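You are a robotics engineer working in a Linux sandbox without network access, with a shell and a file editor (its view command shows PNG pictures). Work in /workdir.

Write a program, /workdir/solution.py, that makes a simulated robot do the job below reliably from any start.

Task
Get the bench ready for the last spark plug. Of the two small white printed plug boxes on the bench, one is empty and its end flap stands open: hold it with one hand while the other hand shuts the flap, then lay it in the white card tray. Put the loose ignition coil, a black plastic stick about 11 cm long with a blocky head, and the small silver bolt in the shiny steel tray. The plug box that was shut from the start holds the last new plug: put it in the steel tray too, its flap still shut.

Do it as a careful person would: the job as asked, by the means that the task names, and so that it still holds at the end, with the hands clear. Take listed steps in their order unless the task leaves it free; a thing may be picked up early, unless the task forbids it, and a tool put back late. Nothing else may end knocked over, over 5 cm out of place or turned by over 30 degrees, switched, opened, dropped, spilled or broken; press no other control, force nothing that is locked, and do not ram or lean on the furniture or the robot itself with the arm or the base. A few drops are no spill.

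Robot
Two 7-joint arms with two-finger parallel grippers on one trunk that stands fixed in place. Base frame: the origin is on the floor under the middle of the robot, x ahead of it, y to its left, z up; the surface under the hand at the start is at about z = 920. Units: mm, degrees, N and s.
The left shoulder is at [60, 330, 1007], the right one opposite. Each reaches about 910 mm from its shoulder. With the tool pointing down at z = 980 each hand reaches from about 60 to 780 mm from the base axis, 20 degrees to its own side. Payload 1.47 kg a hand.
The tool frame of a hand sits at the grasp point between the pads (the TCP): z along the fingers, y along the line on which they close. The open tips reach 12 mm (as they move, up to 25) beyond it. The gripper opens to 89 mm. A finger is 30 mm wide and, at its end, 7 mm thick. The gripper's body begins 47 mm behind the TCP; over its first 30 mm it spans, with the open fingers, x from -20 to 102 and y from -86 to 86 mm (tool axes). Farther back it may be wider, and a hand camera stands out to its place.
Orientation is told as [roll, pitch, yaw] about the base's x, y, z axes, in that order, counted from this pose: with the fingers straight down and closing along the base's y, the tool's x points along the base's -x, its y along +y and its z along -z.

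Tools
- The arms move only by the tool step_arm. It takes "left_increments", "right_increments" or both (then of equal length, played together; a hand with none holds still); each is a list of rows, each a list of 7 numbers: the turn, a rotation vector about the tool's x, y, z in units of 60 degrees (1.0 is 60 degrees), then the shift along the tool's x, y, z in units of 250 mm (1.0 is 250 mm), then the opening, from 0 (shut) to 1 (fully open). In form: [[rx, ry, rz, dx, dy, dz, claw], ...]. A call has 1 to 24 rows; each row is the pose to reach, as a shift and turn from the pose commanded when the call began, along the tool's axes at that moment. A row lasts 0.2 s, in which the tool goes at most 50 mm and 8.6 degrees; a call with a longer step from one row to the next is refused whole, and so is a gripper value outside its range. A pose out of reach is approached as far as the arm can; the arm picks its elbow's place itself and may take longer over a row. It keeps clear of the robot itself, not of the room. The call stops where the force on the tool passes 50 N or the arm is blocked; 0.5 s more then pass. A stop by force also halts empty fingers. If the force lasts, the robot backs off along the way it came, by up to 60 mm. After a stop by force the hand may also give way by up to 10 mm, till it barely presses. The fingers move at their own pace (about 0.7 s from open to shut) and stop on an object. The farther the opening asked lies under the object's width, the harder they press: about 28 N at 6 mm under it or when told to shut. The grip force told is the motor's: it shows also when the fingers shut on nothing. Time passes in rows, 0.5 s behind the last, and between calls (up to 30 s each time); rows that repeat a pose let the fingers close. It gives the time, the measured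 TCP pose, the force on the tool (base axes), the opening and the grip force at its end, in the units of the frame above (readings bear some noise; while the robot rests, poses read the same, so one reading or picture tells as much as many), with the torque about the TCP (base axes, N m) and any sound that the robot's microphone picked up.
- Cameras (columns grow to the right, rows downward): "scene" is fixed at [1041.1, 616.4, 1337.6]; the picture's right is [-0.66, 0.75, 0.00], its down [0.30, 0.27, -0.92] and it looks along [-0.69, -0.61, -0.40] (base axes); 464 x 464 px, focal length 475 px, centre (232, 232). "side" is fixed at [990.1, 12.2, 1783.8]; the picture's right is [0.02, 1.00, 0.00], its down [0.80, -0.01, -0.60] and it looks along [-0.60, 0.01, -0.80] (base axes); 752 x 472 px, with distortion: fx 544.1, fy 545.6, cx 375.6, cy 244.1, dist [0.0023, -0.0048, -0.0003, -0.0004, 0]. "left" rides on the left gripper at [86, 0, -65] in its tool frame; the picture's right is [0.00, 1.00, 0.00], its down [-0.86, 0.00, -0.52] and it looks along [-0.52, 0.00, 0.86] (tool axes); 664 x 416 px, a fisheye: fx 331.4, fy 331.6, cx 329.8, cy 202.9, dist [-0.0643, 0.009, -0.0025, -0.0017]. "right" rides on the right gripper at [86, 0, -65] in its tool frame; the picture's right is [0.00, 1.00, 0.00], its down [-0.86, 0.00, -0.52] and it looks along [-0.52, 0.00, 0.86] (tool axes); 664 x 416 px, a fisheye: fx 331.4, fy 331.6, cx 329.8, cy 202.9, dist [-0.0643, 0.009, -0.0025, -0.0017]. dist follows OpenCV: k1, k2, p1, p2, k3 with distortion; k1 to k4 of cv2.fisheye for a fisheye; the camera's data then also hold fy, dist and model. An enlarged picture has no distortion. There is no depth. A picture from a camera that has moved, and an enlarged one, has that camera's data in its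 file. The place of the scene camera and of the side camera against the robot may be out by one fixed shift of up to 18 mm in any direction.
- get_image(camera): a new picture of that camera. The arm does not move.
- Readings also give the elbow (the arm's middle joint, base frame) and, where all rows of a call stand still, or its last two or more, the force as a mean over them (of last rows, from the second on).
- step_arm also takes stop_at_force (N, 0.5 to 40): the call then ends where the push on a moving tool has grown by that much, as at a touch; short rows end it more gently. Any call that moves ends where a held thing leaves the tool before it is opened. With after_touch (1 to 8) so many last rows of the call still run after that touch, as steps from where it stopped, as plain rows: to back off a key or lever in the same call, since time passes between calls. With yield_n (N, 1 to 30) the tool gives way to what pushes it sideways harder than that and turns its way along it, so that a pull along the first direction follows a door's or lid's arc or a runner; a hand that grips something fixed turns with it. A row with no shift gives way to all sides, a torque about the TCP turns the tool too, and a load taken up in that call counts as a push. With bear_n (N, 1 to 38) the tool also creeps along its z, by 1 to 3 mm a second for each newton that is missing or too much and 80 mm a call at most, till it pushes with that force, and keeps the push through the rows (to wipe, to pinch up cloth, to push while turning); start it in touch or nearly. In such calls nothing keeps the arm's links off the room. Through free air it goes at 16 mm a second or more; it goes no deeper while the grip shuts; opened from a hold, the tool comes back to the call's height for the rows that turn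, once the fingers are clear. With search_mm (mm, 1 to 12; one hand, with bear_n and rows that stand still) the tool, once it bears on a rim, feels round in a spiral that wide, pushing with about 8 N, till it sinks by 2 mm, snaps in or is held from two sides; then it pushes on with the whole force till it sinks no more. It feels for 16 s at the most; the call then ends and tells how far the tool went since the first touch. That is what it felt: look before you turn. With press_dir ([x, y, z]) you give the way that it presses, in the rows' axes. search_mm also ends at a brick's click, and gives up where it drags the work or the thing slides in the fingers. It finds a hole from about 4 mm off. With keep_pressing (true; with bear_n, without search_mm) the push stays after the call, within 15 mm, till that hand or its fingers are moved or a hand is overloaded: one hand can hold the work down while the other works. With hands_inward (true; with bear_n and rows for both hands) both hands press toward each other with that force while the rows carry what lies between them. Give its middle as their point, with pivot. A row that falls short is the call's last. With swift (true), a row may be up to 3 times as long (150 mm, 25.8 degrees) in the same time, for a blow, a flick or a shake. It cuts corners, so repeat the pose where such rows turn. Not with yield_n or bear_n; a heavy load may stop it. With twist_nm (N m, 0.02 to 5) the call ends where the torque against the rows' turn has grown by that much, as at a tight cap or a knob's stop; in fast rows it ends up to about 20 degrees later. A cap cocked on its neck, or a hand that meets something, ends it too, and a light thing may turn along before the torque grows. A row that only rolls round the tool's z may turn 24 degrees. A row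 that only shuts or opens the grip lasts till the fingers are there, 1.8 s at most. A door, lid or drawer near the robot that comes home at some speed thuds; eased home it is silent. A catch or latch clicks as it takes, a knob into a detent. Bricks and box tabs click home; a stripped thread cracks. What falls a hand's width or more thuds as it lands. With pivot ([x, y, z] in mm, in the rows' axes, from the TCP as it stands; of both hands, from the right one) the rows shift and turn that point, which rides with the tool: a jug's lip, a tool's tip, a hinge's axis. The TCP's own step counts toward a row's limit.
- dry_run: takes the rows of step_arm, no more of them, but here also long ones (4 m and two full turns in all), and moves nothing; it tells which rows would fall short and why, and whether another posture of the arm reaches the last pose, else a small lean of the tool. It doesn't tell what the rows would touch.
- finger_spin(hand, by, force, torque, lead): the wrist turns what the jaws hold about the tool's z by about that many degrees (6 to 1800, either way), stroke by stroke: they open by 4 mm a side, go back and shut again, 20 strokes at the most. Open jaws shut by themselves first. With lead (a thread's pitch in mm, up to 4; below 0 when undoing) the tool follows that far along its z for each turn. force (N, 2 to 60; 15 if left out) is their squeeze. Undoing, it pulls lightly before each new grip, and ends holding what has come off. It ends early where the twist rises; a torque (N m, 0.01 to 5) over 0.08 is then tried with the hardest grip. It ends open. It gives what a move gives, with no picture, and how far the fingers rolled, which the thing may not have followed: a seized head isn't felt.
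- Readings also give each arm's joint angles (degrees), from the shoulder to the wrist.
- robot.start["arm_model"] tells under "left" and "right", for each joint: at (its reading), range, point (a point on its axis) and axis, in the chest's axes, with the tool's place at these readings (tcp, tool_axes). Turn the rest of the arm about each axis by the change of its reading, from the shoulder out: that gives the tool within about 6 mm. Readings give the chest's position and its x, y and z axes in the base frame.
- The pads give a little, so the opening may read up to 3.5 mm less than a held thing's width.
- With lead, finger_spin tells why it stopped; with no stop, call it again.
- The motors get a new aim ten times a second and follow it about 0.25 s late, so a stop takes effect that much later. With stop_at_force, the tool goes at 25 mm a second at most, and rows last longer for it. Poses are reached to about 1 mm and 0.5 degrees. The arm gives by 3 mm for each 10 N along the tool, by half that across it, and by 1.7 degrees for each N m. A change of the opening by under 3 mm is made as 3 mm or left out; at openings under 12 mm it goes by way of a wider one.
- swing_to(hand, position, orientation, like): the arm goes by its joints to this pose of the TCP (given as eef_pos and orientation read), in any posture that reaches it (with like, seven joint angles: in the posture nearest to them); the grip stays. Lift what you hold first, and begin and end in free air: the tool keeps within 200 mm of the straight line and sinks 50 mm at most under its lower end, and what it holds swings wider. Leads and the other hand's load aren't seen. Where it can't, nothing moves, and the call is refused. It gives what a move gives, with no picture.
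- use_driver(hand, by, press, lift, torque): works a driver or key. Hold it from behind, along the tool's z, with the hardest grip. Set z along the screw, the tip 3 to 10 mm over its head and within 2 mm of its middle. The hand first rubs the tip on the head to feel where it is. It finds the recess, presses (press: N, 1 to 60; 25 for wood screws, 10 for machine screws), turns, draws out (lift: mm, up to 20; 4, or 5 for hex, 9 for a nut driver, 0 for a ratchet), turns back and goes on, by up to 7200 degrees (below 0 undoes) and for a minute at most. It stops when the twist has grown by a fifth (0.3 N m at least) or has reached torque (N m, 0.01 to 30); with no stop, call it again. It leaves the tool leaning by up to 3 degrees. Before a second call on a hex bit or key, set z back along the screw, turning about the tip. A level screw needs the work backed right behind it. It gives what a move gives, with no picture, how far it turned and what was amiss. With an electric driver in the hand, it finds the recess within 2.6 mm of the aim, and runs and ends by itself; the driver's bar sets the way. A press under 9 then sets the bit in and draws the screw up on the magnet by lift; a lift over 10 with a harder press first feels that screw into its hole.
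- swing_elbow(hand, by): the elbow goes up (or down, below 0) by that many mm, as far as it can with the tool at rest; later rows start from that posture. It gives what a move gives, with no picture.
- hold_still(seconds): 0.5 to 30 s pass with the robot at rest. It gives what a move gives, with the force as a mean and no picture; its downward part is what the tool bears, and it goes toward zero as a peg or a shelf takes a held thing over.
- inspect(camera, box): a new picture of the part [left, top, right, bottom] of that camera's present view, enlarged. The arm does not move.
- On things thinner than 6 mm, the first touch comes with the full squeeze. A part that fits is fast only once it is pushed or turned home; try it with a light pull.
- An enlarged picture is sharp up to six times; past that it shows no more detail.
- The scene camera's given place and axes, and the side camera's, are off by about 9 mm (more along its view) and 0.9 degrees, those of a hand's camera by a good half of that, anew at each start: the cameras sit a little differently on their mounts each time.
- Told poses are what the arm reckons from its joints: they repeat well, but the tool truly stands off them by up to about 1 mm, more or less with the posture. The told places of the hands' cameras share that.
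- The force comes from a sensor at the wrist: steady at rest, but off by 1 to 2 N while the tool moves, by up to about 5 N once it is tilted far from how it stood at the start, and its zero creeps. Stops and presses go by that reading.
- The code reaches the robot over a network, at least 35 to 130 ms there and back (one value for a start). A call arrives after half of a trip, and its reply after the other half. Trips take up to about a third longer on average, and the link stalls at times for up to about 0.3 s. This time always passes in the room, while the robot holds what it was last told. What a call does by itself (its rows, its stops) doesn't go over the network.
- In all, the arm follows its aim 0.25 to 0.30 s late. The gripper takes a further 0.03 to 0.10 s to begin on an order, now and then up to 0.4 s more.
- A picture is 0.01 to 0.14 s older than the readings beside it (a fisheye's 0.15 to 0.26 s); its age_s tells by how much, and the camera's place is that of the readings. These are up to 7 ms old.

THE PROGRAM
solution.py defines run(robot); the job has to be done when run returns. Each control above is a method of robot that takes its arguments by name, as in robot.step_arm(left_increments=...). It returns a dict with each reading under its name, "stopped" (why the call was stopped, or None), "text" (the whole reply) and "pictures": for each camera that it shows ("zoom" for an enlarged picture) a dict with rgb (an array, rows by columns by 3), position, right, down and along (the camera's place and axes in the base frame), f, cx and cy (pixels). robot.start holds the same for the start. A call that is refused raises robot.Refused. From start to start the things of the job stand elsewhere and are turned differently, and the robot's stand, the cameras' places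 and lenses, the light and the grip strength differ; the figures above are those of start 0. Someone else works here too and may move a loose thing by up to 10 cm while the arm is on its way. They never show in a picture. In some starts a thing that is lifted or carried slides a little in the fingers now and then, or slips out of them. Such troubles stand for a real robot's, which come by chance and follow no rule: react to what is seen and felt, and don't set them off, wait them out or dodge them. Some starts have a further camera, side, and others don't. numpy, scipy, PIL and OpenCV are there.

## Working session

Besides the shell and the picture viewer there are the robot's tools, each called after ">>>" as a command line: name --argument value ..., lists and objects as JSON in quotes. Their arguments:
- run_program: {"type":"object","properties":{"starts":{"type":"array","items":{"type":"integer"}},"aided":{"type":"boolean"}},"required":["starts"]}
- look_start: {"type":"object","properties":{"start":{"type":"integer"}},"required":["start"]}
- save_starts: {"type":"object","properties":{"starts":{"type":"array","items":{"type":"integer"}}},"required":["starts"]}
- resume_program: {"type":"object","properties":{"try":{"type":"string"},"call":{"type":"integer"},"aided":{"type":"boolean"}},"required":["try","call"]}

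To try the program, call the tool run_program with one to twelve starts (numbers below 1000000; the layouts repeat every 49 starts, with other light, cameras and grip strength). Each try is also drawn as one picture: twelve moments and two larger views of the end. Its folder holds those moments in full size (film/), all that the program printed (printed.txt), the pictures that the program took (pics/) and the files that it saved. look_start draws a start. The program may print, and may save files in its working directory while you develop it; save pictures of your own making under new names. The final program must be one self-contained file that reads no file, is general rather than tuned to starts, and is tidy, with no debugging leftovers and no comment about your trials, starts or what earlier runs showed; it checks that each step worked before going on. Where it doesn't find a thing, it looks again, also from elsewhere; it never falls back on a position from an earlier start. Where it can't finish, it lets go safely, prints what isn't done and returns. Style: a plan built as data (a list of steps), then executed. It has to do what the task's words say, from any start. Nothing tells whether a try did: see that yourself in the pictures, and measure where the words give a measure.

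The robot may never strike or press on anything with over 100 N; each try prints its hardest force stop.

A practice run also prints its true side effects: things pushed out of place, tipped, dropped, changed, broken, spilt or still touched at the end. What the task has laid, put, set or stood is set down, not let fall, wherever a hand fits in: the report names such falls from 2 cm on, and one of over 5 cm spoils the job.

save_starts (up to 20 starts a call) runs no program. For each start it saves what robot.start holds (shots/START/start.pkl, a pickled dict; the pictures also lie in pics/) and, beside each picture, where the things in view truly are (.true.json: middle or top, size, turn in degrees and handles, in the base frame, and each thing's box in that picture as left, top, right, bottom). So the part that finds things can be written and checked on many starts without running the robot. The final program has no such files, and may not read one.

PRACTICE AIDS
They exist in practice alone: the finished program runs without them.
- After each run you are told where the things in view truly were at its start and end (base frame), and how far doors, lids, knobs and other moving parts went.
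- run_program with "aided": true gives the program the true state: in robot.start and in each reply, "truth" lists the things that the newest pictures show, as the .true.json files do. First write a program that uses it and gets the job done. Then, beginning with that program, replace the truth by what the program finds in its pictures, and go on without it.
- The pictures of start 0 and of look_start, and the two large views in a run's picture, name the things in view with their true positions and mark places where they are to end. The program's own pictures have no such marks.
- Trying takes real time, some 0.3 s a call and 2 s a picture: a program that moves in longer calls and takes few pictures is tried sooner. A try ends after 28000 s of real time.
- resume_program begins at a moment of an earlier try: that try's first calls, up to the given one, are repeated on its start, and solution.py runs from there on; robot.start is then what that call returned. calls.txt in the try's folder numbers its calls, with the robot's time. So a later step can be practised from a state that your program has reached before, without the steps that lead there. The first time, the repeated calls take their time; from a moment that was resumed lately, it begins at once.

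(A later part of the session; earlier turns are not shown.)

View /workdir/runs/034_start201/film.png

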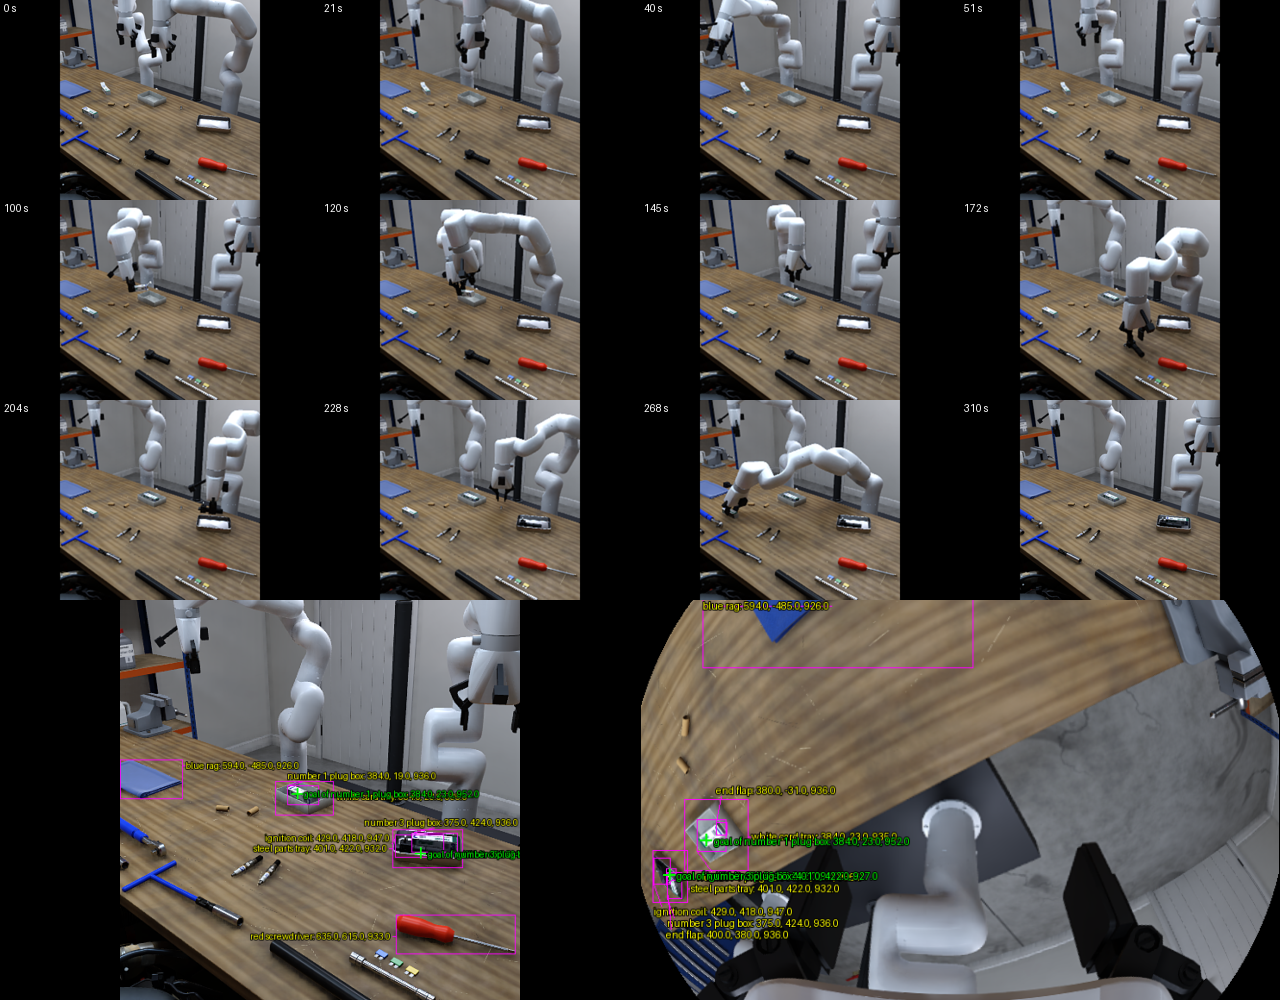

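```bash
cd /workdir; cat runs/034_start201/printed.txt; ls runs/034_start201 runs/034_start201/pics runs/034_start201/film; cut -c1-200 runs/034_start201/calls.txt | tail -100; cat dev/vw.py
```

```text
Trying to put the coil in the steel tray: the coil is no longer where it was.
Trying to put the coil in the steel tray: the coil is not between the fingers.
The bench is ready.
runs/034_start201:
calls.txt
film
film.png
pics
printed.txt
solution.py

runs/034_start201/film:
00_0s.png
01_21s.png
02_40s.png
03_51s.png
04_100s.png
05_120s.png
06_145s.png
07_172s.png
08_204s.png
09_228s.png
10_268s.png
11_310s.png

runs/034_start201/pics:
000_left.json
000_left.png
000_right.json
000_right.png
000_scene.json
000_scene.png
000_side.json
000_side.png
005_left.json
005_left.png
008_left.json
008_left.png
012_left.json
012_left.png
016_left.json
016_left.png
020_left.json
020_left.png
025_right.json
025_right.png
028_right.json
028_right.png
032_right.json
032_right.png
036_right.json
036_right.png
040_right.json
040_right.png
044_right.json
044_right.png
047_right.json
047_right.png
060_left.json
060_left.png
068_left.json
068_left.png
074_right.json
074_right.png
084_right.json
084_right.png
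090_left.json
090_left.png
093_left.json
093_left.png
099_left.json
099_left.png
102_left.json
102_left.png
113_left.json
113_left.png
116_left.json
116_left.png
120_left.json
120_left.png
128_left.json
128_left.png
137_left.json
137_left.png
140_left.json
140_left.png
144_left.json
144_left.png
153_left.json
153_left.png
161_left.json
161_left.png
164_left.json
164_left.png
167_left.json
167_left.png
176_left.json
176_left.png
185_left.json
185_left.png
189_left.json
189_left.png
192_left.json
192_left.png
64 144.6 s step_arm
65 146.4 s step_arm
66 147.6 s hold_still
67 147.8 s get_image
68 151.7 s swing_to
69 154.2 s step_arm
70 157.0 s swing_to
71 158.2 s hold_still
72 158.3 s get_image
73 160.3 s step_arm
74 161.5 s hold_still
75 161.7 s get_image
76 163.6 s step_arm
77 165.3 s step_arm
78 166.8 s swing_to
79 167.9 s hold_still
80 168.1 s get_image
81 170.9 s step_arm
82 172.1 s hold_still
83 172.2 s get_image
84 175.6 s step_arm
85 177.0 s step_arm
86 178.1 s step_arm
87 179.6 s step_arm
88 181.1 s step_arm
89 182.4 s step_arm
90 183.9 s step_arm
91 185.0 s hold_still
92 185.2 s get_image
93 189.1 s swing_to
94 190.3 s hold_still
95 190.4 s get_image
96 192.6 s step_arm
97 193.7 s hold_still
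98 193.9 s get_image
99 197.4 s step_arm
100 198.8 s step_arm
101 199.9 s step_arm
102 201.4 s step_arm
103 203.7 s step_arm
104 204.9 s hold_still
105 205.0 s get_image
106 210.0 s step_arm
107 212.4 s step_arm
108 213.8 s step_arm
109 216.1 s step_arm
110 217.4 s step_arm
111 218.7 s step_arm
112 219.8 s hold_still
113 220.0 s get_image
114 223.2 s swing_to
115 224.3 s hold_still
116 224.5 s get_image
117 226.8 s step_arm
118 227.9 s hold_still
119 228.1 s get_image
120 231.4 s step_arm
121 232.8 s step_arm
122 233.9 s step_arm
123 235.4 s step_arm
124 240.2 s step_arm
125 242.3 s step_arm
126 243.5 s hold_still
127 243.6 s get_image
128 248.2 s step_arm
129 249.7 s step_arm
130 251.4 s step_arm
131 252.8 s step_arm
132 254.3 s step_arm
133 255.5 s hold_still
134 255.6 s get_image
135 259.7 s swing_to
136 260.8 s hold_still
137 261.0 s get_image
138 263.3 s step_arm
139 264.5 s hold_still
140 264.7 s get_image
141 268.5 s step_arm
142 269.9 s step_arm
143 271.6 s step_arm
144 273.3 s step_arm
145 278.2 s step_arm
146 279.1 s step_arm
147 280.3 s hold_still
148 280.4 s get_image
149 285.4 s step_arm
150 287.2 s step_arm
151 288.7 s step_arm
152 290.8 s step_arm
153 292.1 s step_arm
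154 293.5 s step_arm
155 294.7 s hold_still
156 294.8 s get_image
157 300.0 s swing_to
158 301.1 s hold_still
159 301.3 s get_image
160 304.6 s swing_to
161 305.7 s hold_still
162 305.9 s get_image
163 309.4 s swing_to
"""helpers to load the views of a run"""
import pickle, glob, sys, cv2, numpy as np
src = ''.join(open(f).read() for f in sorted(glob.glob('/workdir/src/*.py')))
import types
S = types.ModuleType('S'); sys.modules['S'] = S
exec(compile(src, 'src', 'exec'), S.__dict__)
np.set_printoptions(precision=2, suppress=True, linewidth=200)
def load(run):
    D = pickle.load(open(glob.glob(f'/workdir/runs/{run}/views.pkl')[0], 'rb'))
    last = {}
    for d in D: last[d['hand']] = d['err']
    for d in D: d['err'] = last[d['hand']]
    return D
def view(d):
    p = dict(d); p['rgb'] = cv2.imdecode(d['rgb'], 1)
    return S.View(p, d['tool'], d['gap'], d['err'])
def at(D, n): return [d for d in D if d['n'] == n][-1]
def bgr(v, mask=False):
    im = np.ascontiguousarray(v.rgb[..., ::-1]).astype(np.uint8)
    if mask:
        cs = cv2.findContours((v.clear > .5).astype(np.uint8), cv2.RETR_LIST, cv2.CHAIN_APPROX_NONE)[0]
        cv2.drawContours(im, cs, -1, (255, 0, 255), 1)
    return im
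def dots(im, v, pts, c=(0, 0, 255), r=1):
    for u in v.pixels(pts): cv2.circle(im, (int(round(u[0])), int(round(u[1]))), r, c, -1) if r else im.__setitem__((int(np.clip(u[1],0,im.shape[0]-1)), int(np.clip(u[0],0,im.shape[1]-1))), c)
def mont(ims, cols, out, scale=1):
    h = max(i.shape[0] for i in ims); w = max(i.shape[1] for i in ims)
    ims = [cv2.copyMakeBorder(i if i.ndim == 3 else cv2.cvtColor(i, cv2.COLOR_GRAY2BGR), 0, h - i.shape[0], 0, w - i.shape[1], 0) for i in ims]
    while len(ims) % cols: ims.append(np.zeros_like(ims[0]))
    m = np.vstack([np.hstack(ims[k:k + cols]) for k in range(0, len(ims), cols)])
    cv2.imwrite(out, cv2.resize(m, None, fx=scale, fy=scale, interpolation=cv2.INTER_AREA if scale < 1 else cv2.INTER_CUBIC))
def label(im, t): cv2.putText(im, str(t), (4, 16), 0, .55, (0, 255, 255), 2); return im
if __name__ == '__main__':
    ims = []
    for a in sys.argv[2:]:
        run, ns = a.split(':'); D = load(run)
        for n in ns.split(','): ims.append(label(bgr(view(at(D, int(n))), True), f'{run}:{n}'))
    mont(ims, int(sys.argv[1]), '/tmp/m.png')
```

```bash
cd /workdir; cat src/60_job.py src/70_run.py
```

```text
# ---------------------------------------------------------------- what is known of the bench

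SURVEY = [((540, 300), 90, 0), ((400, 220), 0, 28), ((660, 220), 0, 30), ((520, 170), -100, 0), ((370, 140), 90, 0)]
MOST_SURVEYS = 6
WANDER = 130.0


class Bench:
    """The things of the job, where they lie, and the views that show the room between them."""

    def __init__(self, arms):
        self.arms = arms
        self.things = {thing.name: thing for thing in (
            Thing("steel tray", (STEEL_TRAY,), wall=3.5),
            Thing("card tray", (CARD_TRAY,), wall=2.0),
            Thing("empty box", (OPEN_BOX,), BOX_WIDTH, 20, (-28, -35, -20, -8, 5, 20)),
            Thing("full box", (SHUT_BOX,), BOX_WIDTH, 19, (0, 10, -10), 0, (15, 21, 0)),
            Thing("coil", COILS, 21, 14, (3, 10, 16), -30, (-42, -23, 0)),
            Thing("bolt", (BOLT,), 12, 0, (-4, -12, 2), 0, (-48, 29, 90)))}
        self.backdrop, self.later_views, self.outline = [], [], None
        self.disproved = []

    def lying_things(self):
        loads = [arm.load for arm in self.arms]
        return [thing for thing in self.things.values() if thing.pose is not None and thing not in loads]

    def trays_near(self, thing, pose, distance=0.0):
        return [tray for tray in self.lying_things()
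                if tray.wall and not thing.wall and tray.depth(pose[:3, 3]) > -distance]

    def may_lie(self, thing, pose, tray=None):
        """Whether a place is on the bench, within reach and not that of another thing, but for a tray."""
        point = pose[:3, 3]
        return (cv2.pointPolygonTest(self.outline, WORK_AREA.cells(point).tolist(), True) > 5
                and min(np.linalg.norm(arm.shoulder - point) for arm in self.arms) < 920
                and (tray is None or tray.depth(point) > 12 - 0.3 * (thing.shape.reach - 15))
                and all(other.depth(point) < -3 for other in self.lying_things()
                        if other not in (thing, tray, *thing.contents)))

    def leave_out(self, views, things):
        for thing in things:
            views = [view.without(thing.body, 5.0) for view in views]
        return views

    def was_bare(self, thing, pose):
        """Whether the backdrop shows nothing but wood where a thing would lie."""
        return colour_evidence(clutter, best_views(self.backdrop, pose[:3, 3]), pose, thing.shape.inner) < 0.4

    def take_survey(self, views):
        """Finds what is missing. Views in which all things of the job can be left out are kept as a backdrop."""
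        self.outline = bench_outline(views)
        for thing in self.things.values():
            if thing.pose is None:
                self.identify(thing, views)
        if not any(thing.confirmed and thing.pose is None for thing in self.things.values()):
            self.backdrop, self.later_views = self.leave_out(views, self.lying_things()), []

    def identify(self, thing, views):
        """Picks a thing out in a survey, for a close look to confirm.

        A thing that was confirmed and has then gone missing cannot be what has lain elsewhere all along.
        """
        def allowed(pose):
            if known:
                return self.may_lie(thing, pose) and self.was_bare(thing, pose)
            return self.may_lie(thing, pose) and all(apart(pose, p) > 15 for t, p in self.disproved if t is thing)

        def rank(sighting):
            return 0.0006 * max(np.linalg.norm(sighting.pose[:2, 3]) - 750, 0) - sighting.merit

        known = thing.confirmed and not thing.wall
        shapes = (SHUT_BOX, OPEN_BOX) if thing.shapes[0] in BOXES and not known else thing.shapes
        for sighting in sorted(search(shapes, views, WORK_AREA, 5, allowed), key=rank):
            shape = sighting.shape if known else true_shape(sighting, views)
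            if shape in thing.shapes and sighting.merit > shape.least - (0.06 if thing.wall else 0.12):
                thing.confirmed |= bool(thing.wall)
                return self.note(thing, shape, sighting.pose)

    def turned_up(self, thing, views):
        """Sightings of a thing, near its place, on wood that the backdrop shows bare."""
        views = self.leave_out(views, [other for other in self.lying_things() if other not in (thing, *thing.contents)])
        sheet = Sheet.around(thing.pose[:3, 3], WANDER + thing.shape.reach, 1.2 if thing.shape.small else 2.0)
        sightings = search(thing.shapes, views, sheet, 3,
                           lambda pose: self.may_lie(thing, pose) and self.was_bare(thing, pose))
        return [sighting for sighting in sightings if sighting.fair and self.was_bare(thing, sighting.pose)
                and (sighting.in_view or thing.fell_at is not None)]

    def spot(self, thing, views):
        """Finds a thing in new views, where it was or on the wood near there. Tells whether it did.

        What was laid in a tray may be lost in the glare; it counts as there unless it clearly shows outside.
        """
        on_wood = not self.trays_near(thing, thing.pose)
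        expected = levelled(thing.pose, BENCH + TRAY_FLOOR * (not on_wood) + thing.shape.rest)
        still, sightings = fit(thing.shape, views, expected, (6, 6, 7), on_wood=on_wood), self.turned_up(thing, views)
        if any(thing in tray.contents for tray in self.things.values()):
            sightings = ([sighting for sighting in sightings if sighting.sure and sighting.match > 0.55]
                         or [judge(thing.shape, views, expected, on_wood)])
        elif on_wood and (still.sure or thing.confirmed and still.in_view and still.match > 0.6):
            sightings.append(still)
        elif not thing.confirmed:
            sightings = [sighting for sighting in sightings if sighting.sure]
        if sightings:
            best = max(sightings, key=lambda s: s.match - 0.0005 * apart(s.pose, expected)
                       - 0.2 * (thing.confirmed and s.shape is not thing.shape))
            self.note(thing, best.shape, best.pose)
            thing.confirmed = True
        return bool(sightings)

    def spot_in_trays(self, thing, views):
        """Finds a thing in a tray or on its rim, where it must be if it fell there. Tells whether it did."""
        last, leeway = (thing.pose, -10) if thing.fell_at is None else (thing.fell_at, 25)
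        sightings, floor = [], BENCH + TRAY_FLOOR
        for tray in self.trays_near(thing, last, 40):
            found = search(thing.shapes, self.leave_out(views, [c for c in tray.contents if c is not thing]),
                           Sheet.around(tray.pose[:3, 3], 130, 1.5), 5,
                           lambda pose: self.may_lie(thing, pose, tray), floor)
            sightings += [sighting for sighting in found if sighting.sure]
        for tray in self.trays_near(thing, last, leeway):
            inward = unit(tray.pose[:3, 3] - last[:3, 3]) * max(22 - tray.depth(last[:3, 3]), 0)
            inside = levelled(shifted(last, inward), floor + thing.shape.rest)
            sighting = fit(thing.shape, views, inside, (12, 12, 15), on_wood=False)
            sightings += [sighting] * bool(thing.shape.small or sighting.merit > 0)
        if sightings:
            best = max(sightings, key=lambda s: s.merit - 0.002 * apart(s.pose, last))
            self.note(thing, best.shape, best.pose)
        return bool(sightings)

    def note(self, thing, shape, pose):
        """Takes a pose for a thing's place; a thing whose two ends look alike keeps its heading.

        A tray takes its contents along, and a thing may be in a tray.
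        """
        if thing.pose is not None and (thing.wall or shape is SHUT_BOX or shape.roll == 180):
            pose = pose @ lying(0, 0, 0, 180 * (angle_between(pose, thing.pose) > 90))
        for content in thing.contents:
            content.pose = pose @ inverse(thing.pose) @ content.pose
        thing.shape, thing.pose = shape, pose
        self.unlist(thing)
        for tray in self.trays_near(thing, pose):
            if tray.has_room_for(thing):
                tray.contents.append(thing)

    def unlist(self, thing):
        for tray in self.things.values():
            tray.contents = [content for content in tray.contents if content is not thing]

    def forget(self, thing):
        self.disproved = self.disproved[-3:] + [(thing, thing.pose)] * (not thing.wall)
        self.unlist(thing)
        thing.pose, thing.contents = None, []

    def room_around(self, thing):
        return self.room(Sheet.around(thing.pose[:3, 3], 150, 1.5), thing)

    def room(self, sheet, thing):
        """The free room on the bench and in the trays, but for one thing."""
        views = self.leave_out(self.backdrop + self.later_views, [thing] * (thing in self.lying_things()))
        room, points = Room.seen(views, sheet), sheet.points(BENCH)
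        for other in self.lying_things():
            near = np.linalg.norm(points - other.pose[:3, 3], axis=-1) < other.shape.reach + 40
            if other in self.trays_near(thing, thing.pose):
                room.distances[near] = other.floor_room(points[near], thing)
            elif other is not thing:
                room.distances[near] = np.minimum(room.distances[near], -other.depth(points[near]))
        return room


# ---------------------------------------------------------------- the skills

class Job:
    """The skills that the plan calls on, and the goals that they reach."""

    def __init__(self, robot):
        self.link = Link(robot)
        self.right, self.left = self.arms = [Arm(self.link, name) for name in HANDS]
        self.bench = Bench(self.arms)
        self.first_views = {arm: arm.view() for arm in self.arms}
        self.surveys, self.missed, self.reviewed, self.failed_folds = 0, None, False, Counter()

    def other(self, arm):
        return self.left if arm is self.right else self.right

    def eye(self, arm):
        """The arm whose camera serves an arm: its own, unless that alone is dazzled."""
        return self.other(arm) if arm.dazzled and not self.other(arm).dazzled else arm

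    def nearest_arm(self, thing):
        return min(self.arms, key=lambda arm: np.linalg.norm(arm.shoulder - thing.pose[:3, 3]))

    def holder(self, thing):
        return next((arm for arm in self.arms if arm.load is thing), None)

    # ------------------------------------------------------------ looking

    def visit(self, arm, pose):
        """Takes an empty hand, wide open, to a pose in free air, with the other arm out of its way."""
        self.other(arm).park()
        arm.rise()
        arm.set_gap(FULL_GAP)
        arm.swing(pose)

    def survey(self):
        """Looks over the whole bench with both hands, each time from other places, and finds what is missing."""
        self.recover()
        views = {arm: [] for arm in self.arms}
        offset = 30 * np.array([np.sin(2 * self.surveys), np.sin(3 * self.surveys)])
        self.surveys += 1
        for near, (place, yaw, lean) in product((self.left, self.right), SURVEY):
            arm, point = self.eye(near), np.r_[(place + offset) * (1, near.side), BENCH]
            pose = frame(point + 300 * Z, facing(yaw * near.side, lean))
            if arm is not near:
                pose = arm.lookout(point, facing(heading(arm.outward(point)) + 180 * (yaw == 0)), BENCH + 280)
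            if arm.posture(pose) is not None:
                self.visit(arm, pose)
                views[arm].append(arm.look())
        while self.first_views:
            arm, first = self.first_views.popitem()
            arm.mount_error = calibrate(views[arm] + [first], arm.mount_error)
        self.bench.take_survey(views[self.left] + views[self.right])

    def know(self, *things):
        for thing in things:
            if thing.pose is None and self.surveys < MOST_SURVEYS:
                self.survey()
            if thing.pose is None:
                raise Trouble(f"the {thing.name} is not to be seen on the bench")

    def look(self, arm):
        """A new view of the bench, without what the hand holds."""
        view = arm.look()
        if arm.load:
            return view.without(arm.load_body(), 5.0)
        if arm.pose[2, 3] > LOOKOUT_HEIGHT - 20:
            self.bench.later_views = self.bench.later_views[-1:] + [view]
        return view

    def sight(self, arm, thing):
        """Makes sure of where a thing is; if need be from higher up and from other sides, once the hand is empty."""
        point, views = thing.pose[:3, 3], []
        arm, yaws = self.eye(arm), (None if self.eye(arm) is arm else 30, 0, 75, -75)
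        for yaw in yaws:
            if yaw is not None:
                axes = facing(heading(arm.outward(point)) + yaw)
                self.visit(arm, arm.lookout(point + 60 * axes[:, 0], axes, BENCH + 240))
            views.append(self.look(arm))
            for tray in self.bench.trays_near(thing, thing.pose, 40):
                self.bench.spot(tray, views[-1:])
            if self.bench.spot(thing, views[-1:]):
                return views[-1]
            if arm.load:
                arm.trusted, self.missed = False, thing
                raise Trouble(f"the {thing.name} is not where it was")
        if not (self.bench.spot(thing, views[1:]) or self.bench.spot_in_trays(thing, views[1:])):
            self.bench.forget(thing)
            raise Trouble(f"the {thing.name} is no longer where it was")
        return views[-1]

    def confirm(self, arm, thing):
        """Takes a last look at a thing before the hand goes down, if its own camera is of use.

        If a thing moves a second time as a load comes near, it may be the load that hangs low and pushes it.
        """
        before = thing.pose
        if self.eye(arm) is arm:
            self.sight(arm, thing)
        if difference(before, thing.pose) > 20:
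            arm.surprises += 1
            arm.trusted &= arm.surprises < 2
            raise Trouble(f"the {thing.name} is no longer where it was")

    def follow_up(self, arm):
        """Raises an empty hand, and sees where what it last held has come to lie."""
        arm.rise()
        thing, arm.released = arm.released, None
        if thing:
            arm.set_gap(FULL_GAP)
            self.sight(arm, thing)

    # ------------------------------------------------------------ taking and laying

    def approach(self, thing, onward):
        """Chooses a grasp, and brings its hand to where it looks down on the thing."""
        grasp = best_grasp(self.arms, thing, self.bench.room_around(thing), onward)
        arm = grasp.arm
        lookout = arm.lookout(placed(thing.pose, grasp.along * X), grasp.hover()[:3, :3])
        if difference(arm.pose, lookout) > 40 or arm.asked < FULL_GAP:
            self.visit(arm, lookout)
        return grasp

    def take(self, thing, onward):
        """Picks a thing up, looking at it anew on the way, with the hold that serves best for what follows."""
        self.sight(self.approach(thing, onward).arm, thing)
        grasp, room = self.approach(thing, onward), self.bench.room_around(thing)
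        if thing.draws < 3 and (grasp.crowding(room) + 10 * thing.misses > 25 or room.at(thing.body).min() < -2):
            self.draw_clear(grasp.arm, thing, way_out(thing, room))
            raise Trouble(f"the {thing.name} had first to be drawn clear of what lies by it")
        grasp.arm.glide(grasp.hover(), grasp.opening)
        self.confirm(grasp.arm, thing)
        grasp.arm.set_gap(grasp.opening)
        thing.misses += 1
        self.grip(grasp)
        thing.misses = thing.draws = 0
        return grasp.arm

    def draw_clear(self, arm, thing, shift):
        """Presses the shut finger tips lightly on a thing and slides it along, unless they have met a rim instead."""
        top = placed(thing.pose, thing.shape.top * Z) + 10 * unit(shift)
        high = arm.lookout(top, facing(heading(shift)), BENCH + 110)
        low = frame(top - (tip_reach(0) - 6) * high[:3, 2], high[:3, :3])
        arm.set_gap(0)
        arm.carry(high)
        arm.released, thing.misses, thing.draws = thing, 0, thing.draws + 1
        touched = arm.play(line(high, low, 2.5), feel=3)
        if touched and not (thing.shape.small and arm.pose[2, 3] > low[2, 3] + 13):
            arm.play(line(arm.pose, shifted(arm.pose, shift), 4), bear_n=6)
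            self.bench.note(thing, thing.shape, shifted(thing.pose, shift))
        self.follow_up(arm)

    def grip(self, grasp):
        arm, thing, hover, low = grasp.arm, grasp.thing, grasp.hover(), grasp.pose(grasp.opening)
        if difference(arm.pose, hover) > 6:
            arm.carry(hover)
        touched = arm.play(line(arm.pose, hover, 4) + line(hover, low, 4.5), feel=7)
        if touched and arm.pose[2, 3] > low[2, 3] + 3:
            raise Trouble(f"the fingers met something above the {thing.name}")
        raised = (arm.pose[2, 3] - low[2, 3] + 1.5) * Z * touched
        gaps = np.arange(thing.width + 2, grasp.opening - 2, 4)[::-1].tolist()
        arm.play([shifted(grasp.pose(gap), raised) for gap in gaps], gaps)
        arm.set_gap(thing.squeeze)
        self.bench.unlist(thing)
        self.reviewed = False
        arm.load, arm.held, arm.trusted, arm.surprises = thing, grasp.held(), True, 0
        arm.check_load()
        if arm.read("finger_gap") > grasp.widest_reading:
            arm.let_go()
            arm.set_gap(grasp.opening)
            raise Trouble(f"the fingers hold something wider than the {thing.name}")
        arm.glide(hovering(arm.pose, thing.width), stride=12)

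    def set_down(self, arm, pose, leeway=16.0):
        """Lowers the load till it touches, at most the leeway too high; lets it go and sees where it lies."""
        thing, hover, near, beyond = arm.load, arm.above(pose, Z), shifted(pose, 8 * Z), shifted(pose, -9 * Z)
        if difference(arm.pose, hover) > 3:
            arm.carry(hover)
        touched = arm.play(line(arm.pose, near, 3.5) + line(near, beyond, 1.4), feel=4)
        if arm.pose[2, 3] > pose[2, 3] + leeway:
            arm.trusted = False
            arm.glide(hover, stride=12)
            raise Trouble(f"the {thing.name} met something on its way down")
        rest = shifted(arm.pose, 0.5 * Z * touched)
        arm.let_go()
        self.bench.note(thing, thing.shape, thing.pose)
        arm.play([rest] * 3, thing.width + RELEASE_PLAY)
        arm.glide(hover, stride=10)
        self.follow_up(arm)

    def put_aside(self, arm, taker):
        """Lays the load on a free part of the bench, from where an arm can take it anew, or else straight down."""
        thing, shunned = arm.load, []
        thing.detour *= 3
        self.other(arm).park()
        for _ in range(3):
            site = Site.on_bench(thing, self.bench.room(WORK_AREA, thing), arm, taker, shunned)
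            cost, pose = site.best(arm, arm.held)
            if cost == np.inf:
                break
            shunned.append(pose @ arm.held)
            try:
                return self.set_down(arm, pose, 16 if arm.trusted else 50)
            except Trouble:
                if not arm.load:
                    raise
        self.set_down(arm, shifted(arm.pose, (BENCH - arm.load_body()[:, 2].min()) * Z), np.inf)

    def recover(self, *kept):
        """Brings empty hands up into free air, and lays down what is not needed or not held as was thought."""
        for arm in self.arms:
            if not arm.load:
                self.follow_up(arm)
        for arm in self.arms:
            if arm.load and not (arm.load in kept and arm.trusted):
                self.put_aside(arm, arm)
        missed, self.missed = self.missed, None
        if missed:
            self.sight(self.nearest_arm(missed), missed)

    # ------------------------------------------------------------ the steps of the plan

    def put(self, thing, tray):
        """Puts a thing in a tray, or on the bench nearer to it if no one hold reaches both."""
        self.know(thing, tray)
        site = Site.in_tray(thing, tray)
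        arm = self.holder(thing) or self.take(thing, lambda arm, held: site.best(arm, held)[0])
        cost, pose = Site.in_tray(thing, tray).best(arm, arm.held)
        if cost > thing.detour + 3:
            return self.put_aside(arm, self.nearest_arm(tray))
        self.other(arm).park()
        place = inverse(tray.pose) @ pose @ arm.held
        arm.carry(arm.above(pose, Z))
        self.confirm(arm, tray)
        self.set_down(arm, tray.pose @ place @ inverse(arm.held))

    def shut_flap(self, box, tray):
        """One hand holds the box by its far end while the other folds the flap down and presses it home."""
        def onward(arm, held):
            return arm.strain(flap_work_pose(arm, held)) + site.best(arm, held)[0] if frees_flap(held) else np.inf

        self.know(box, tray)
        if not self.holder(box) and (box.fell_at is not None or self.failed_folds):
            self.find_hinge(box)
        site = Site.in_tray(box, tray)
        holder = self.holder(box) or self.take(box, onward)
        pusher = self.other(holder)
        work = clear_flap_work_pose(holder, pusher, self.bench.room(WORK_AREA, box))
        if work is None or not frees_flap(holder.held):
            return self.put_aside(holder, holder)
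        pusher.park()
        holder.carry(work)
        pusher.set_gap(0)
        pusher.swing(work @ holder.held @ flap_watch_pose(holder))
        if not pusher.dazzled:
            self.measure_hold(holder, self.watch(holder, pusher))
        self.fold(holder, pusher)
        view, pose = self.watch(holder, pusher), holder.pose @ holder.held
        pusher.park()
        if not self.link.clicks or mouth_evidence(view, pose) > 0.5:
            self.failed_folds[box.shape] += 1
            holder.trusted = False
            raise Trouble("the flap has not clicked home")
        box.shapes, box.shape = (SHUT_BOX,), SHUT_BOX

    def find_hinge(self, box):
        """Looks from three sides how a box lies that may have rolled. A way that has failed counts for less."""
        def likelihood(sighting):
            return (sighting.match + 0.5 * flap_evidence(sighting.shape, views, sighting.pose)
                    - 0.15 * self.failed_folds[sighting.shape])

        arm, views = self.eye(self.nearest_arm(box)), []
        for yaw in (-100, 0, 100):
            self.visit(arm, arm.lookout(box.pose[:3, 3], facing(heading(arm.outward(box.pose[:3, 3])) + yaw, -10)))
            views.append(arm.look())
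        self.bench.spot(box, views)
        best = max((fit(shape, views, box.pose @ lying(0, 0, 0, yaw), (22, 5, 7))
                    for shape, yaw in product(OPEN_BOXES, (0, 180))), key=likelihood)
        box.shapes, box.pose = (best.shape,), best.pose
        self.bench.note(box, best.shape, best.pose)

    def measure_hold(self, holder, view):
        """Corrects the pose of the box between the fingers, if a view shows that it has slid."""
        shape, held, pose = holder.load.shape, holder.held, holder.pose @ holder.held
        sighting = max((fit(shape, [view], shifted(pose, -sunk * Z), (14, 8, 15), HELD_FREEDOMS, on_wood=False)
                        for sunk in (0, 16)), key=lambda sighting: sighting.match)
        if sighting.match > max(judge(shape, [view], pose, False).match + 0.03, 0.55):
            holder.held = inverse(holder.pose) @ sighting.pose
        if inverse(holder.held)[2, 3] > inverse(held)[2, 3] + 12:
            holder.trusted = False
            raise Trouble("the box has slid half out of the fingers")

    def watch(self, holder, pusher):
        """The pusher's view of the held box, without the hand that holds it."""
        view = pusher.look()
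        holder.check_load()
        for spans in jaw_blocks(BOX_WIDTH):
            view = view.without(placed(holder.pose, block(*spans, 15)), 1.0)
        return view

    def fold(self, holder, pusher):
        """Sweeps the shut finger tips round the hinge, presses the flap home and backs off."""
        box, roll, watch_pose = holder.pose @ holder.held, holder.load.shape.roll, pusher.pose
        arc = [box @ folding_pose(on_flap(angle, 17), roll) for angle in range(170, 19, -15)]
        clear, ready, home = (box @ folding_pose(HINGE + offset, roll)
                              for offset in ((45, 0, 45), (15, 0, 40), (-6, 0, -17)))
        pusher.play(line(watch_pose, clear, 20) + line(clear, ready))
        pusher.check_arrival(ready)
        holder.check_load()
        try:
            if not pusher.play(line(pusher.pose, arc[0], 5) + arc[1:], feel=8):
                pusher.play(line(pusher.pose, home, 1.2), feel=5)
        finally:
            back = shifted(pusher.pose, 25 * box[:3, 0])
            pusher.play(line(pusher.pose, back, 10) + line(back, clear) + line(clear, watch_pose))

    def review(self, *trays):
        """Looks into the trays once more; what has got out of one is noted where it lies."""
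        self.know(*trays)
        for tray in trays:
            arm, point = self.eye(self.nearest_arm(tray)), tray.pose[:3, 3]
            self.visit(arm, arm.lookout(point, facing(heading(arm.outward(point)) + 90 * arm.side)))
            view = self.sight(arm, tray)
            for thing in list(tray.contents):
                self.bench.spot(thing, [view])
        self.reviewed = True

    def clear_hands(self):
        for arm in self.arms:
            arm.park()

    # ------------------------------------------------------------ their goals

    def has_surveyed(self):
        return self.bench.outline is not None

    def flap_is_shut(self, box, _tray):
        return box.shape is SHUT_BOX

    def lies_in(self, thing, tray):
        """A long thing that fell into its tray is to be laid there anew, as long as the fingers can get at it."""
        relaid = thing.fell_at is None or thing.shape.small or thing.misses + thing.draws > 2
        return thing in tray.contents and relaid

    def has_reviewed(self, *_trays):
        return self.reviewed

    def hands_are_clear(self):
        return all(not arm.load and difference(arm.pose, arm.rest) < 12 for arm in self.arms)


# ---------------------------------------------------------------- the plan

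@dataclass(frozen=True)
class Step:
    """A skill, the goal that it is to reach, and the things that both concern."""
    words: str
    skill: callable
    goal: callable
    names: tuple = ()

    def things(self, job):
        return [job.bench.things[name] for name in self.names]

    def is_done(self, job):
        return self.goal(job, *self.things(job))

    def attempt(self, job):
        try:
            job.recover(*self.things(job))
            if not self.is_done(job):
                self.skill(job, *self.things(job))
        except (Trouble, ValueError, LookupError, cv2.error) as trouble:
            print(f"Trying to {self.words}: {trouble}.")


PLAN = [
    Step("look over the bench", Job.survey, Job.has_surveyed),
    Step("shut the flap of the empty box", Job.shut_flap, Job.flap_is_shut, ("empty box", "card tray")),
    Step("lay the empty box in the card tray", Job.put, Job.lies_in, ("empty box", "card tray")),
    Step("put the coil in the steel tray", Job.put, Job.lies_in, ("coil", "steel tray")),
    Step("put the bolt in the steel tray", Job.put, Job.lies_in, ("bolt", "steel tray")),
    Step("put the full box in the steel tray", Job.put, Job.lies_in, ("full box", "steel tray")),
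    Step("look into the trays once more", Job.review, Job.has_reviewed, ("steel tray", "card tray")),
    Step("take the hands clear", Job.clear_hands, Job.hands_are_clear),
]
ATTEMPTS = 12


def run(robot):
    """Always works at the first step whose goal is not reached, so a step that comes undone is done again."""
    job, attempts = Job(robot), Counter()
    while step := next((step for step in PLAN if attempts[step] < ATTEMPTS and not step.is_done(job)), None):
        attempts[step] += 1
        step.attempt(job)
    undone = [step.words for step in PLAN if not step.is_done(job)]
    print("Not done: " + "; ".join(undone) + "." if undone else "The bench is ready.")
```

```bash
cd /workdir; python3 - <<'E'
import cv2, numpy as np
ns=['102','113','116','120','128','137','153','161','176','185','189']
ims=[]
for n in ns:
    im=cv2.imread(f'runs/034_start201/pics/{n}_left.png'); cv2.putText(im,n,(4,20),0,.7,(0,255,255),2); ims.append(im)
ims.append(np.zeros_like(ims[0]))
m=np.vstack([np.hstack(ims[k:k+3]) for k in range(0,12,3)])
cv2.imwrite('/tmp/m.png',m)
E
```

```text
(no output)
```

View /tmp/m.png

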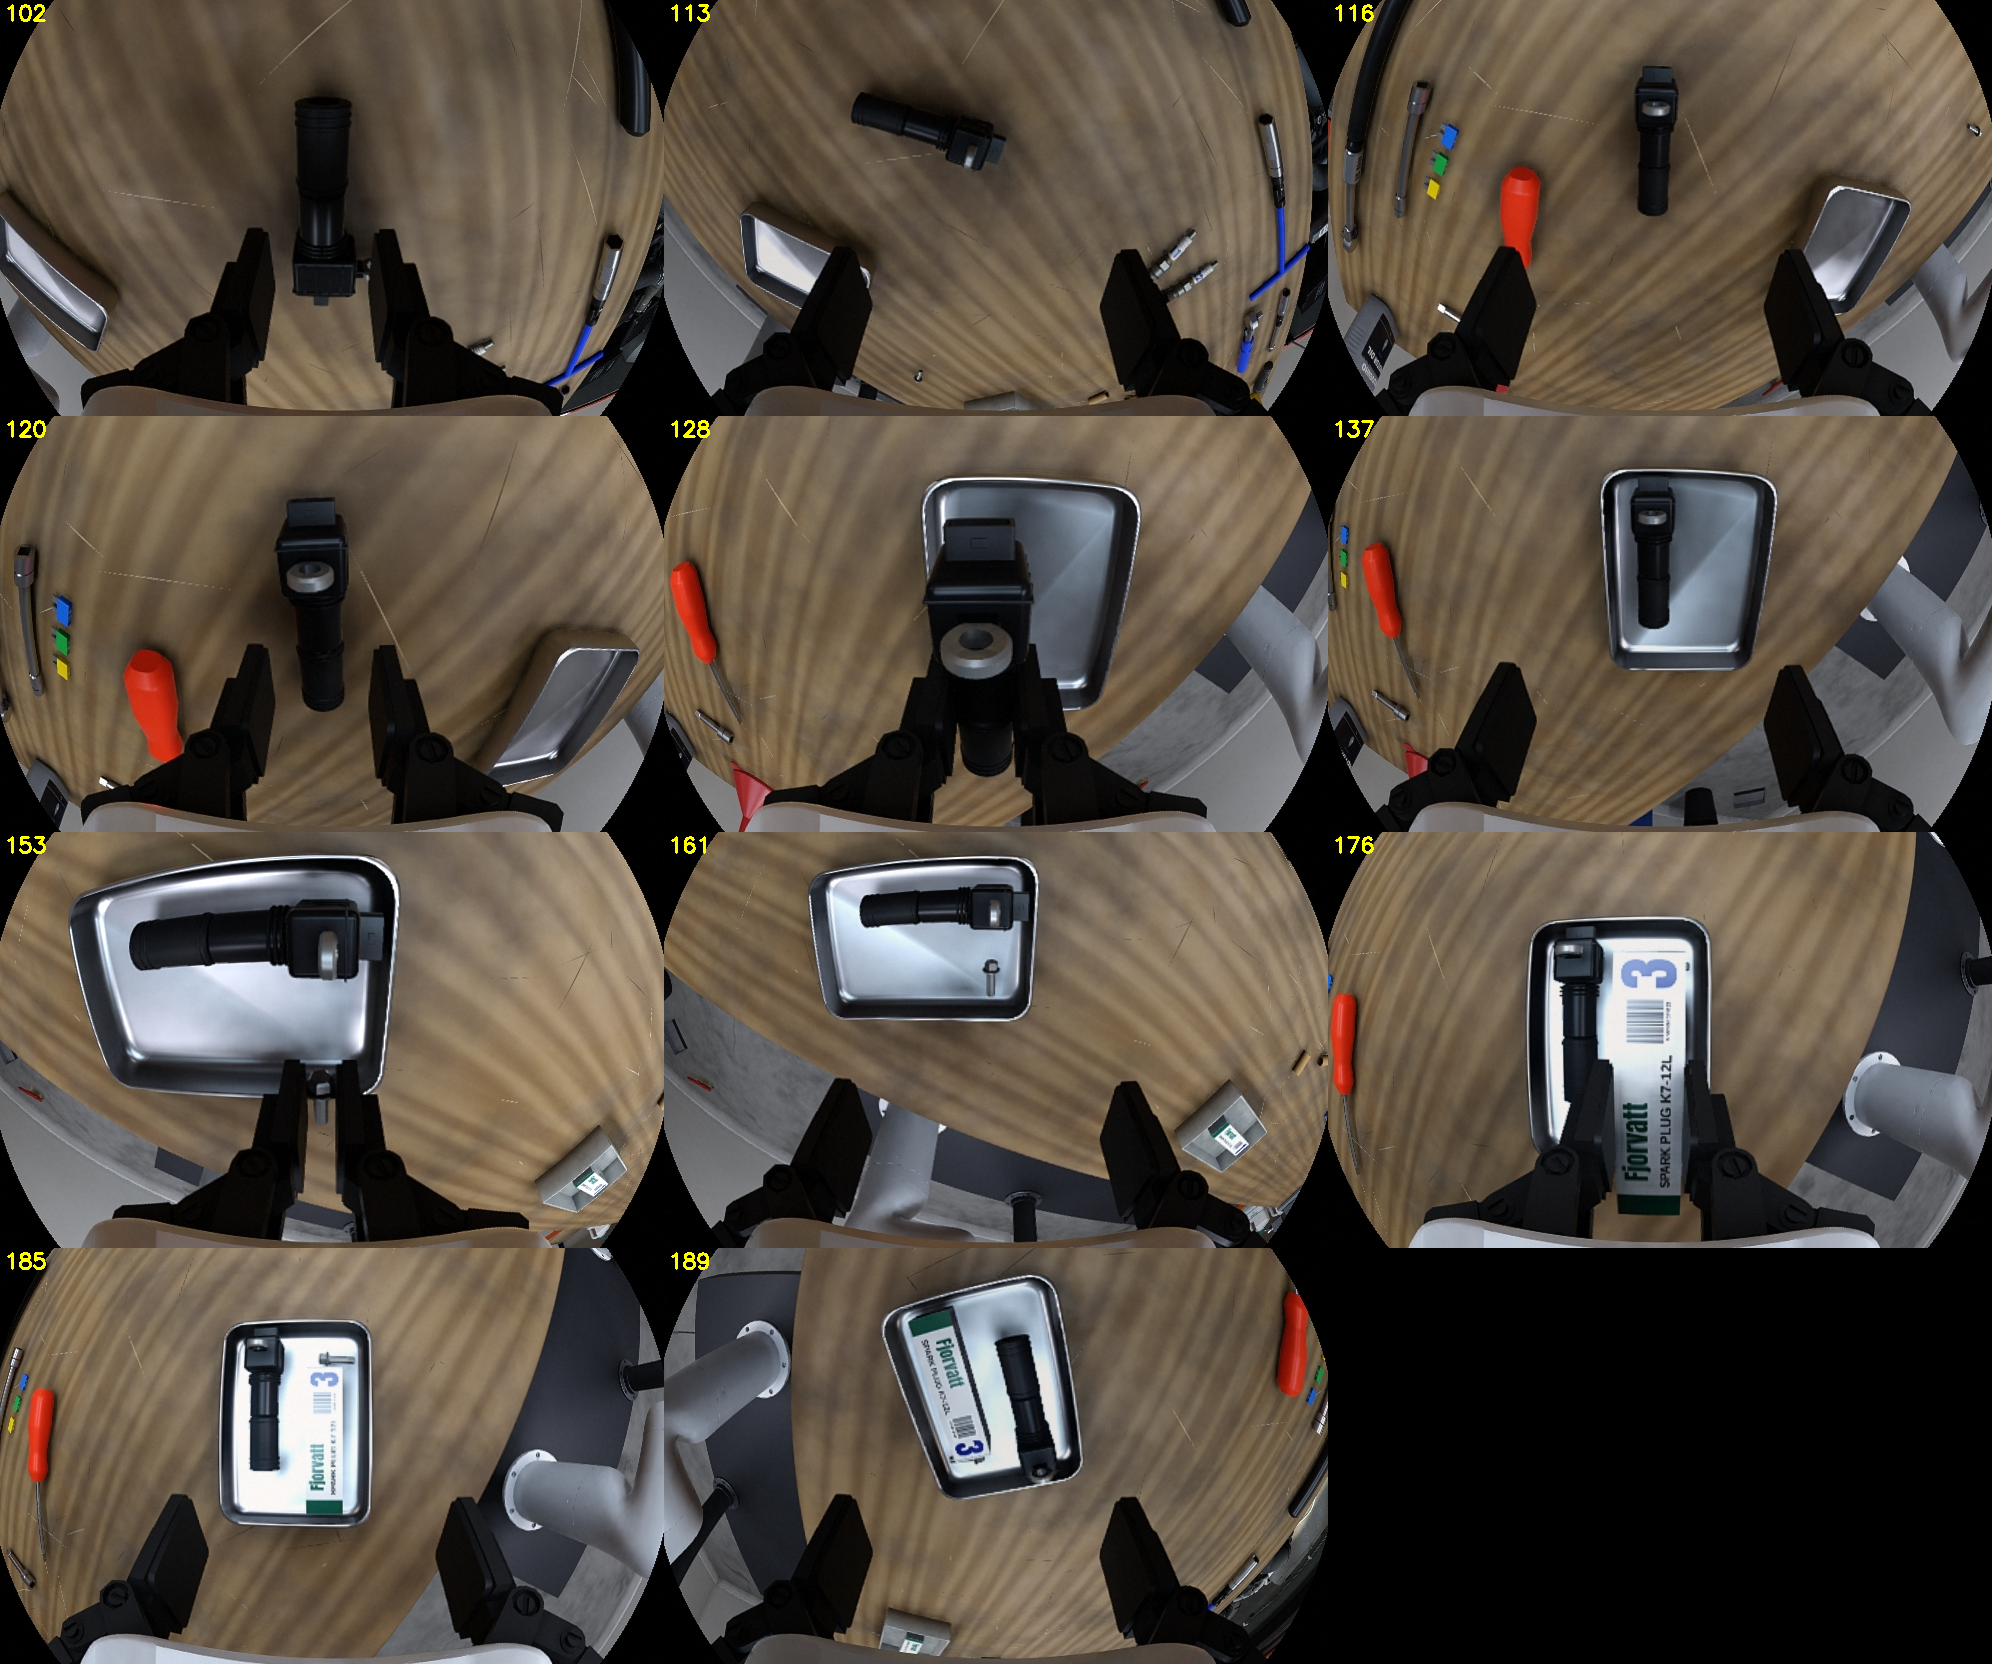

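```bash
cd /workdir; python3 - <<'E'
import cv2, numpy as np, glob
ims=[]
for s in range(201,213):
    ps=sorted(glob.glob(f'runs/034_start{s}/pics/*.png'))[-2:]
    for p in ps:
        im=cv2.imread(p)[0:330,167:497].copy(); cv2.putText(im,str(s),(4,20),0,.7,(0,255,255),2); ims.append(im)
m=np.vstack([np.hstack(ims[k:k+6]) for k in range(0,24,6)])
cv2.imwrite('/tmp/m.png',m)
E
cat src/40_arm.py | sed -n 1,75p
```

```text
# ---------------------------------------------------------------- the arms

FULL_GAP = 89.0
CARRY_HEIGHT = BENCH + 45
LOOKOUT_HEIGHT = BENCH + 150
WRIST_BEHIND, WRIST_ASIDE, STRETCH = 247.0, 76.0, 638.0


def hovering(pose, gap, load=np.empty((0, 3)), way=None):
    """A pose, drawn back along the fingers or along a way till the hand and a load's points are at carrying height."""
    way = pose[:3, 2] if way is None else way
    lowest = placed(pose, np.r_[hand_points(gap), load])[:, 2].min()
    return shifted(pose, way * (CARRY_HEIGHT - lowest) / way[2])


def sagging(held, shape):
    """The points of a held thing in the tool frame, as low as it may come to hang if it slides in the fingers."""
    return placed(held, shape.body) + (0 if shape.small else 35) * Z


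class Link:
    """The robot's controls, and the newest of each reading."""

    def __init__(self, robot):
        self.robot, self.readings, self.clicks = robot, robot.start, 0

    def call(self, control, **arguments):
        try:
            reply = getattr(self.robot, control)(**arguments)
        except self.robot.Refused as refusal:
            raise Trouble(f"the robot refused {control} ({refusal})") from None
        self.readings = {**self.readings, **reply}
        self.clicks += "click" in str(reply.get("heard"))
        return reply


class Arm:
    """One arm: its geometry, its moves, its camera and what it holds."""

    def __init__(self, link, name):
        self.link, self.name, self.side = link, name, 1 if name == "left" else -1
        model = link.readings["arm_model"][name]
        chest = frame(link.readings["chest position"], np.array(link.readings["chest axes"]).T)
        self.zero = np.array(model["at"])
        self.limits = np.array(model["range"])
        self.points = placed(chest, model["point"])
        self.axes = unit(np.array(model["axis"]) @ chest[:3, :3].T)
        self.tool = chest @ frame(model["tcp"], Rotation.from_matrix(np.transpose(model["tool_axes"])).as_matrix())
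        self.shoulder = self.points[0]
        self.rest = frame((330, 500 * self.side, BENCH + 300), facing(30 * self.side))
        self.mount_error = np.eye(4)
        self.asked = FULL_GAP
        self.load = self.held = self.released = None
        self.trusted, self.surprises, self.unreached = False, 0, []
        self.dazzled = self.view().is_dazzled()

    def read(self, name):
        return self.link.readings[f"{self.name}_{name}"]

    @property
    def pose(self):
        axes = Rotation.from_euler("xyz", self.read("orientation"), degrees=True).as_matrix() @ facing(180)
        return frame(self.read("eef_pos"), axes)

    def outward(self, point):
        return unit((point - self.shoulder) * (1, 1, 0))

    def wrist(self, pose):
        outward, along = self.outward(pose[:3, 3]), pose[:3, 2]
        return pose[:3, 3] - WRIST_BEHIND * along - WRIST_ASIDE * unit(outward - along * (outward @ along))

    def overreach(self, pose):
        """By how much the wrist would be too far from the shoulder."""
        return np.linalg.norm(self.wrist(pose) - self.shoulder) - STRETCH
```

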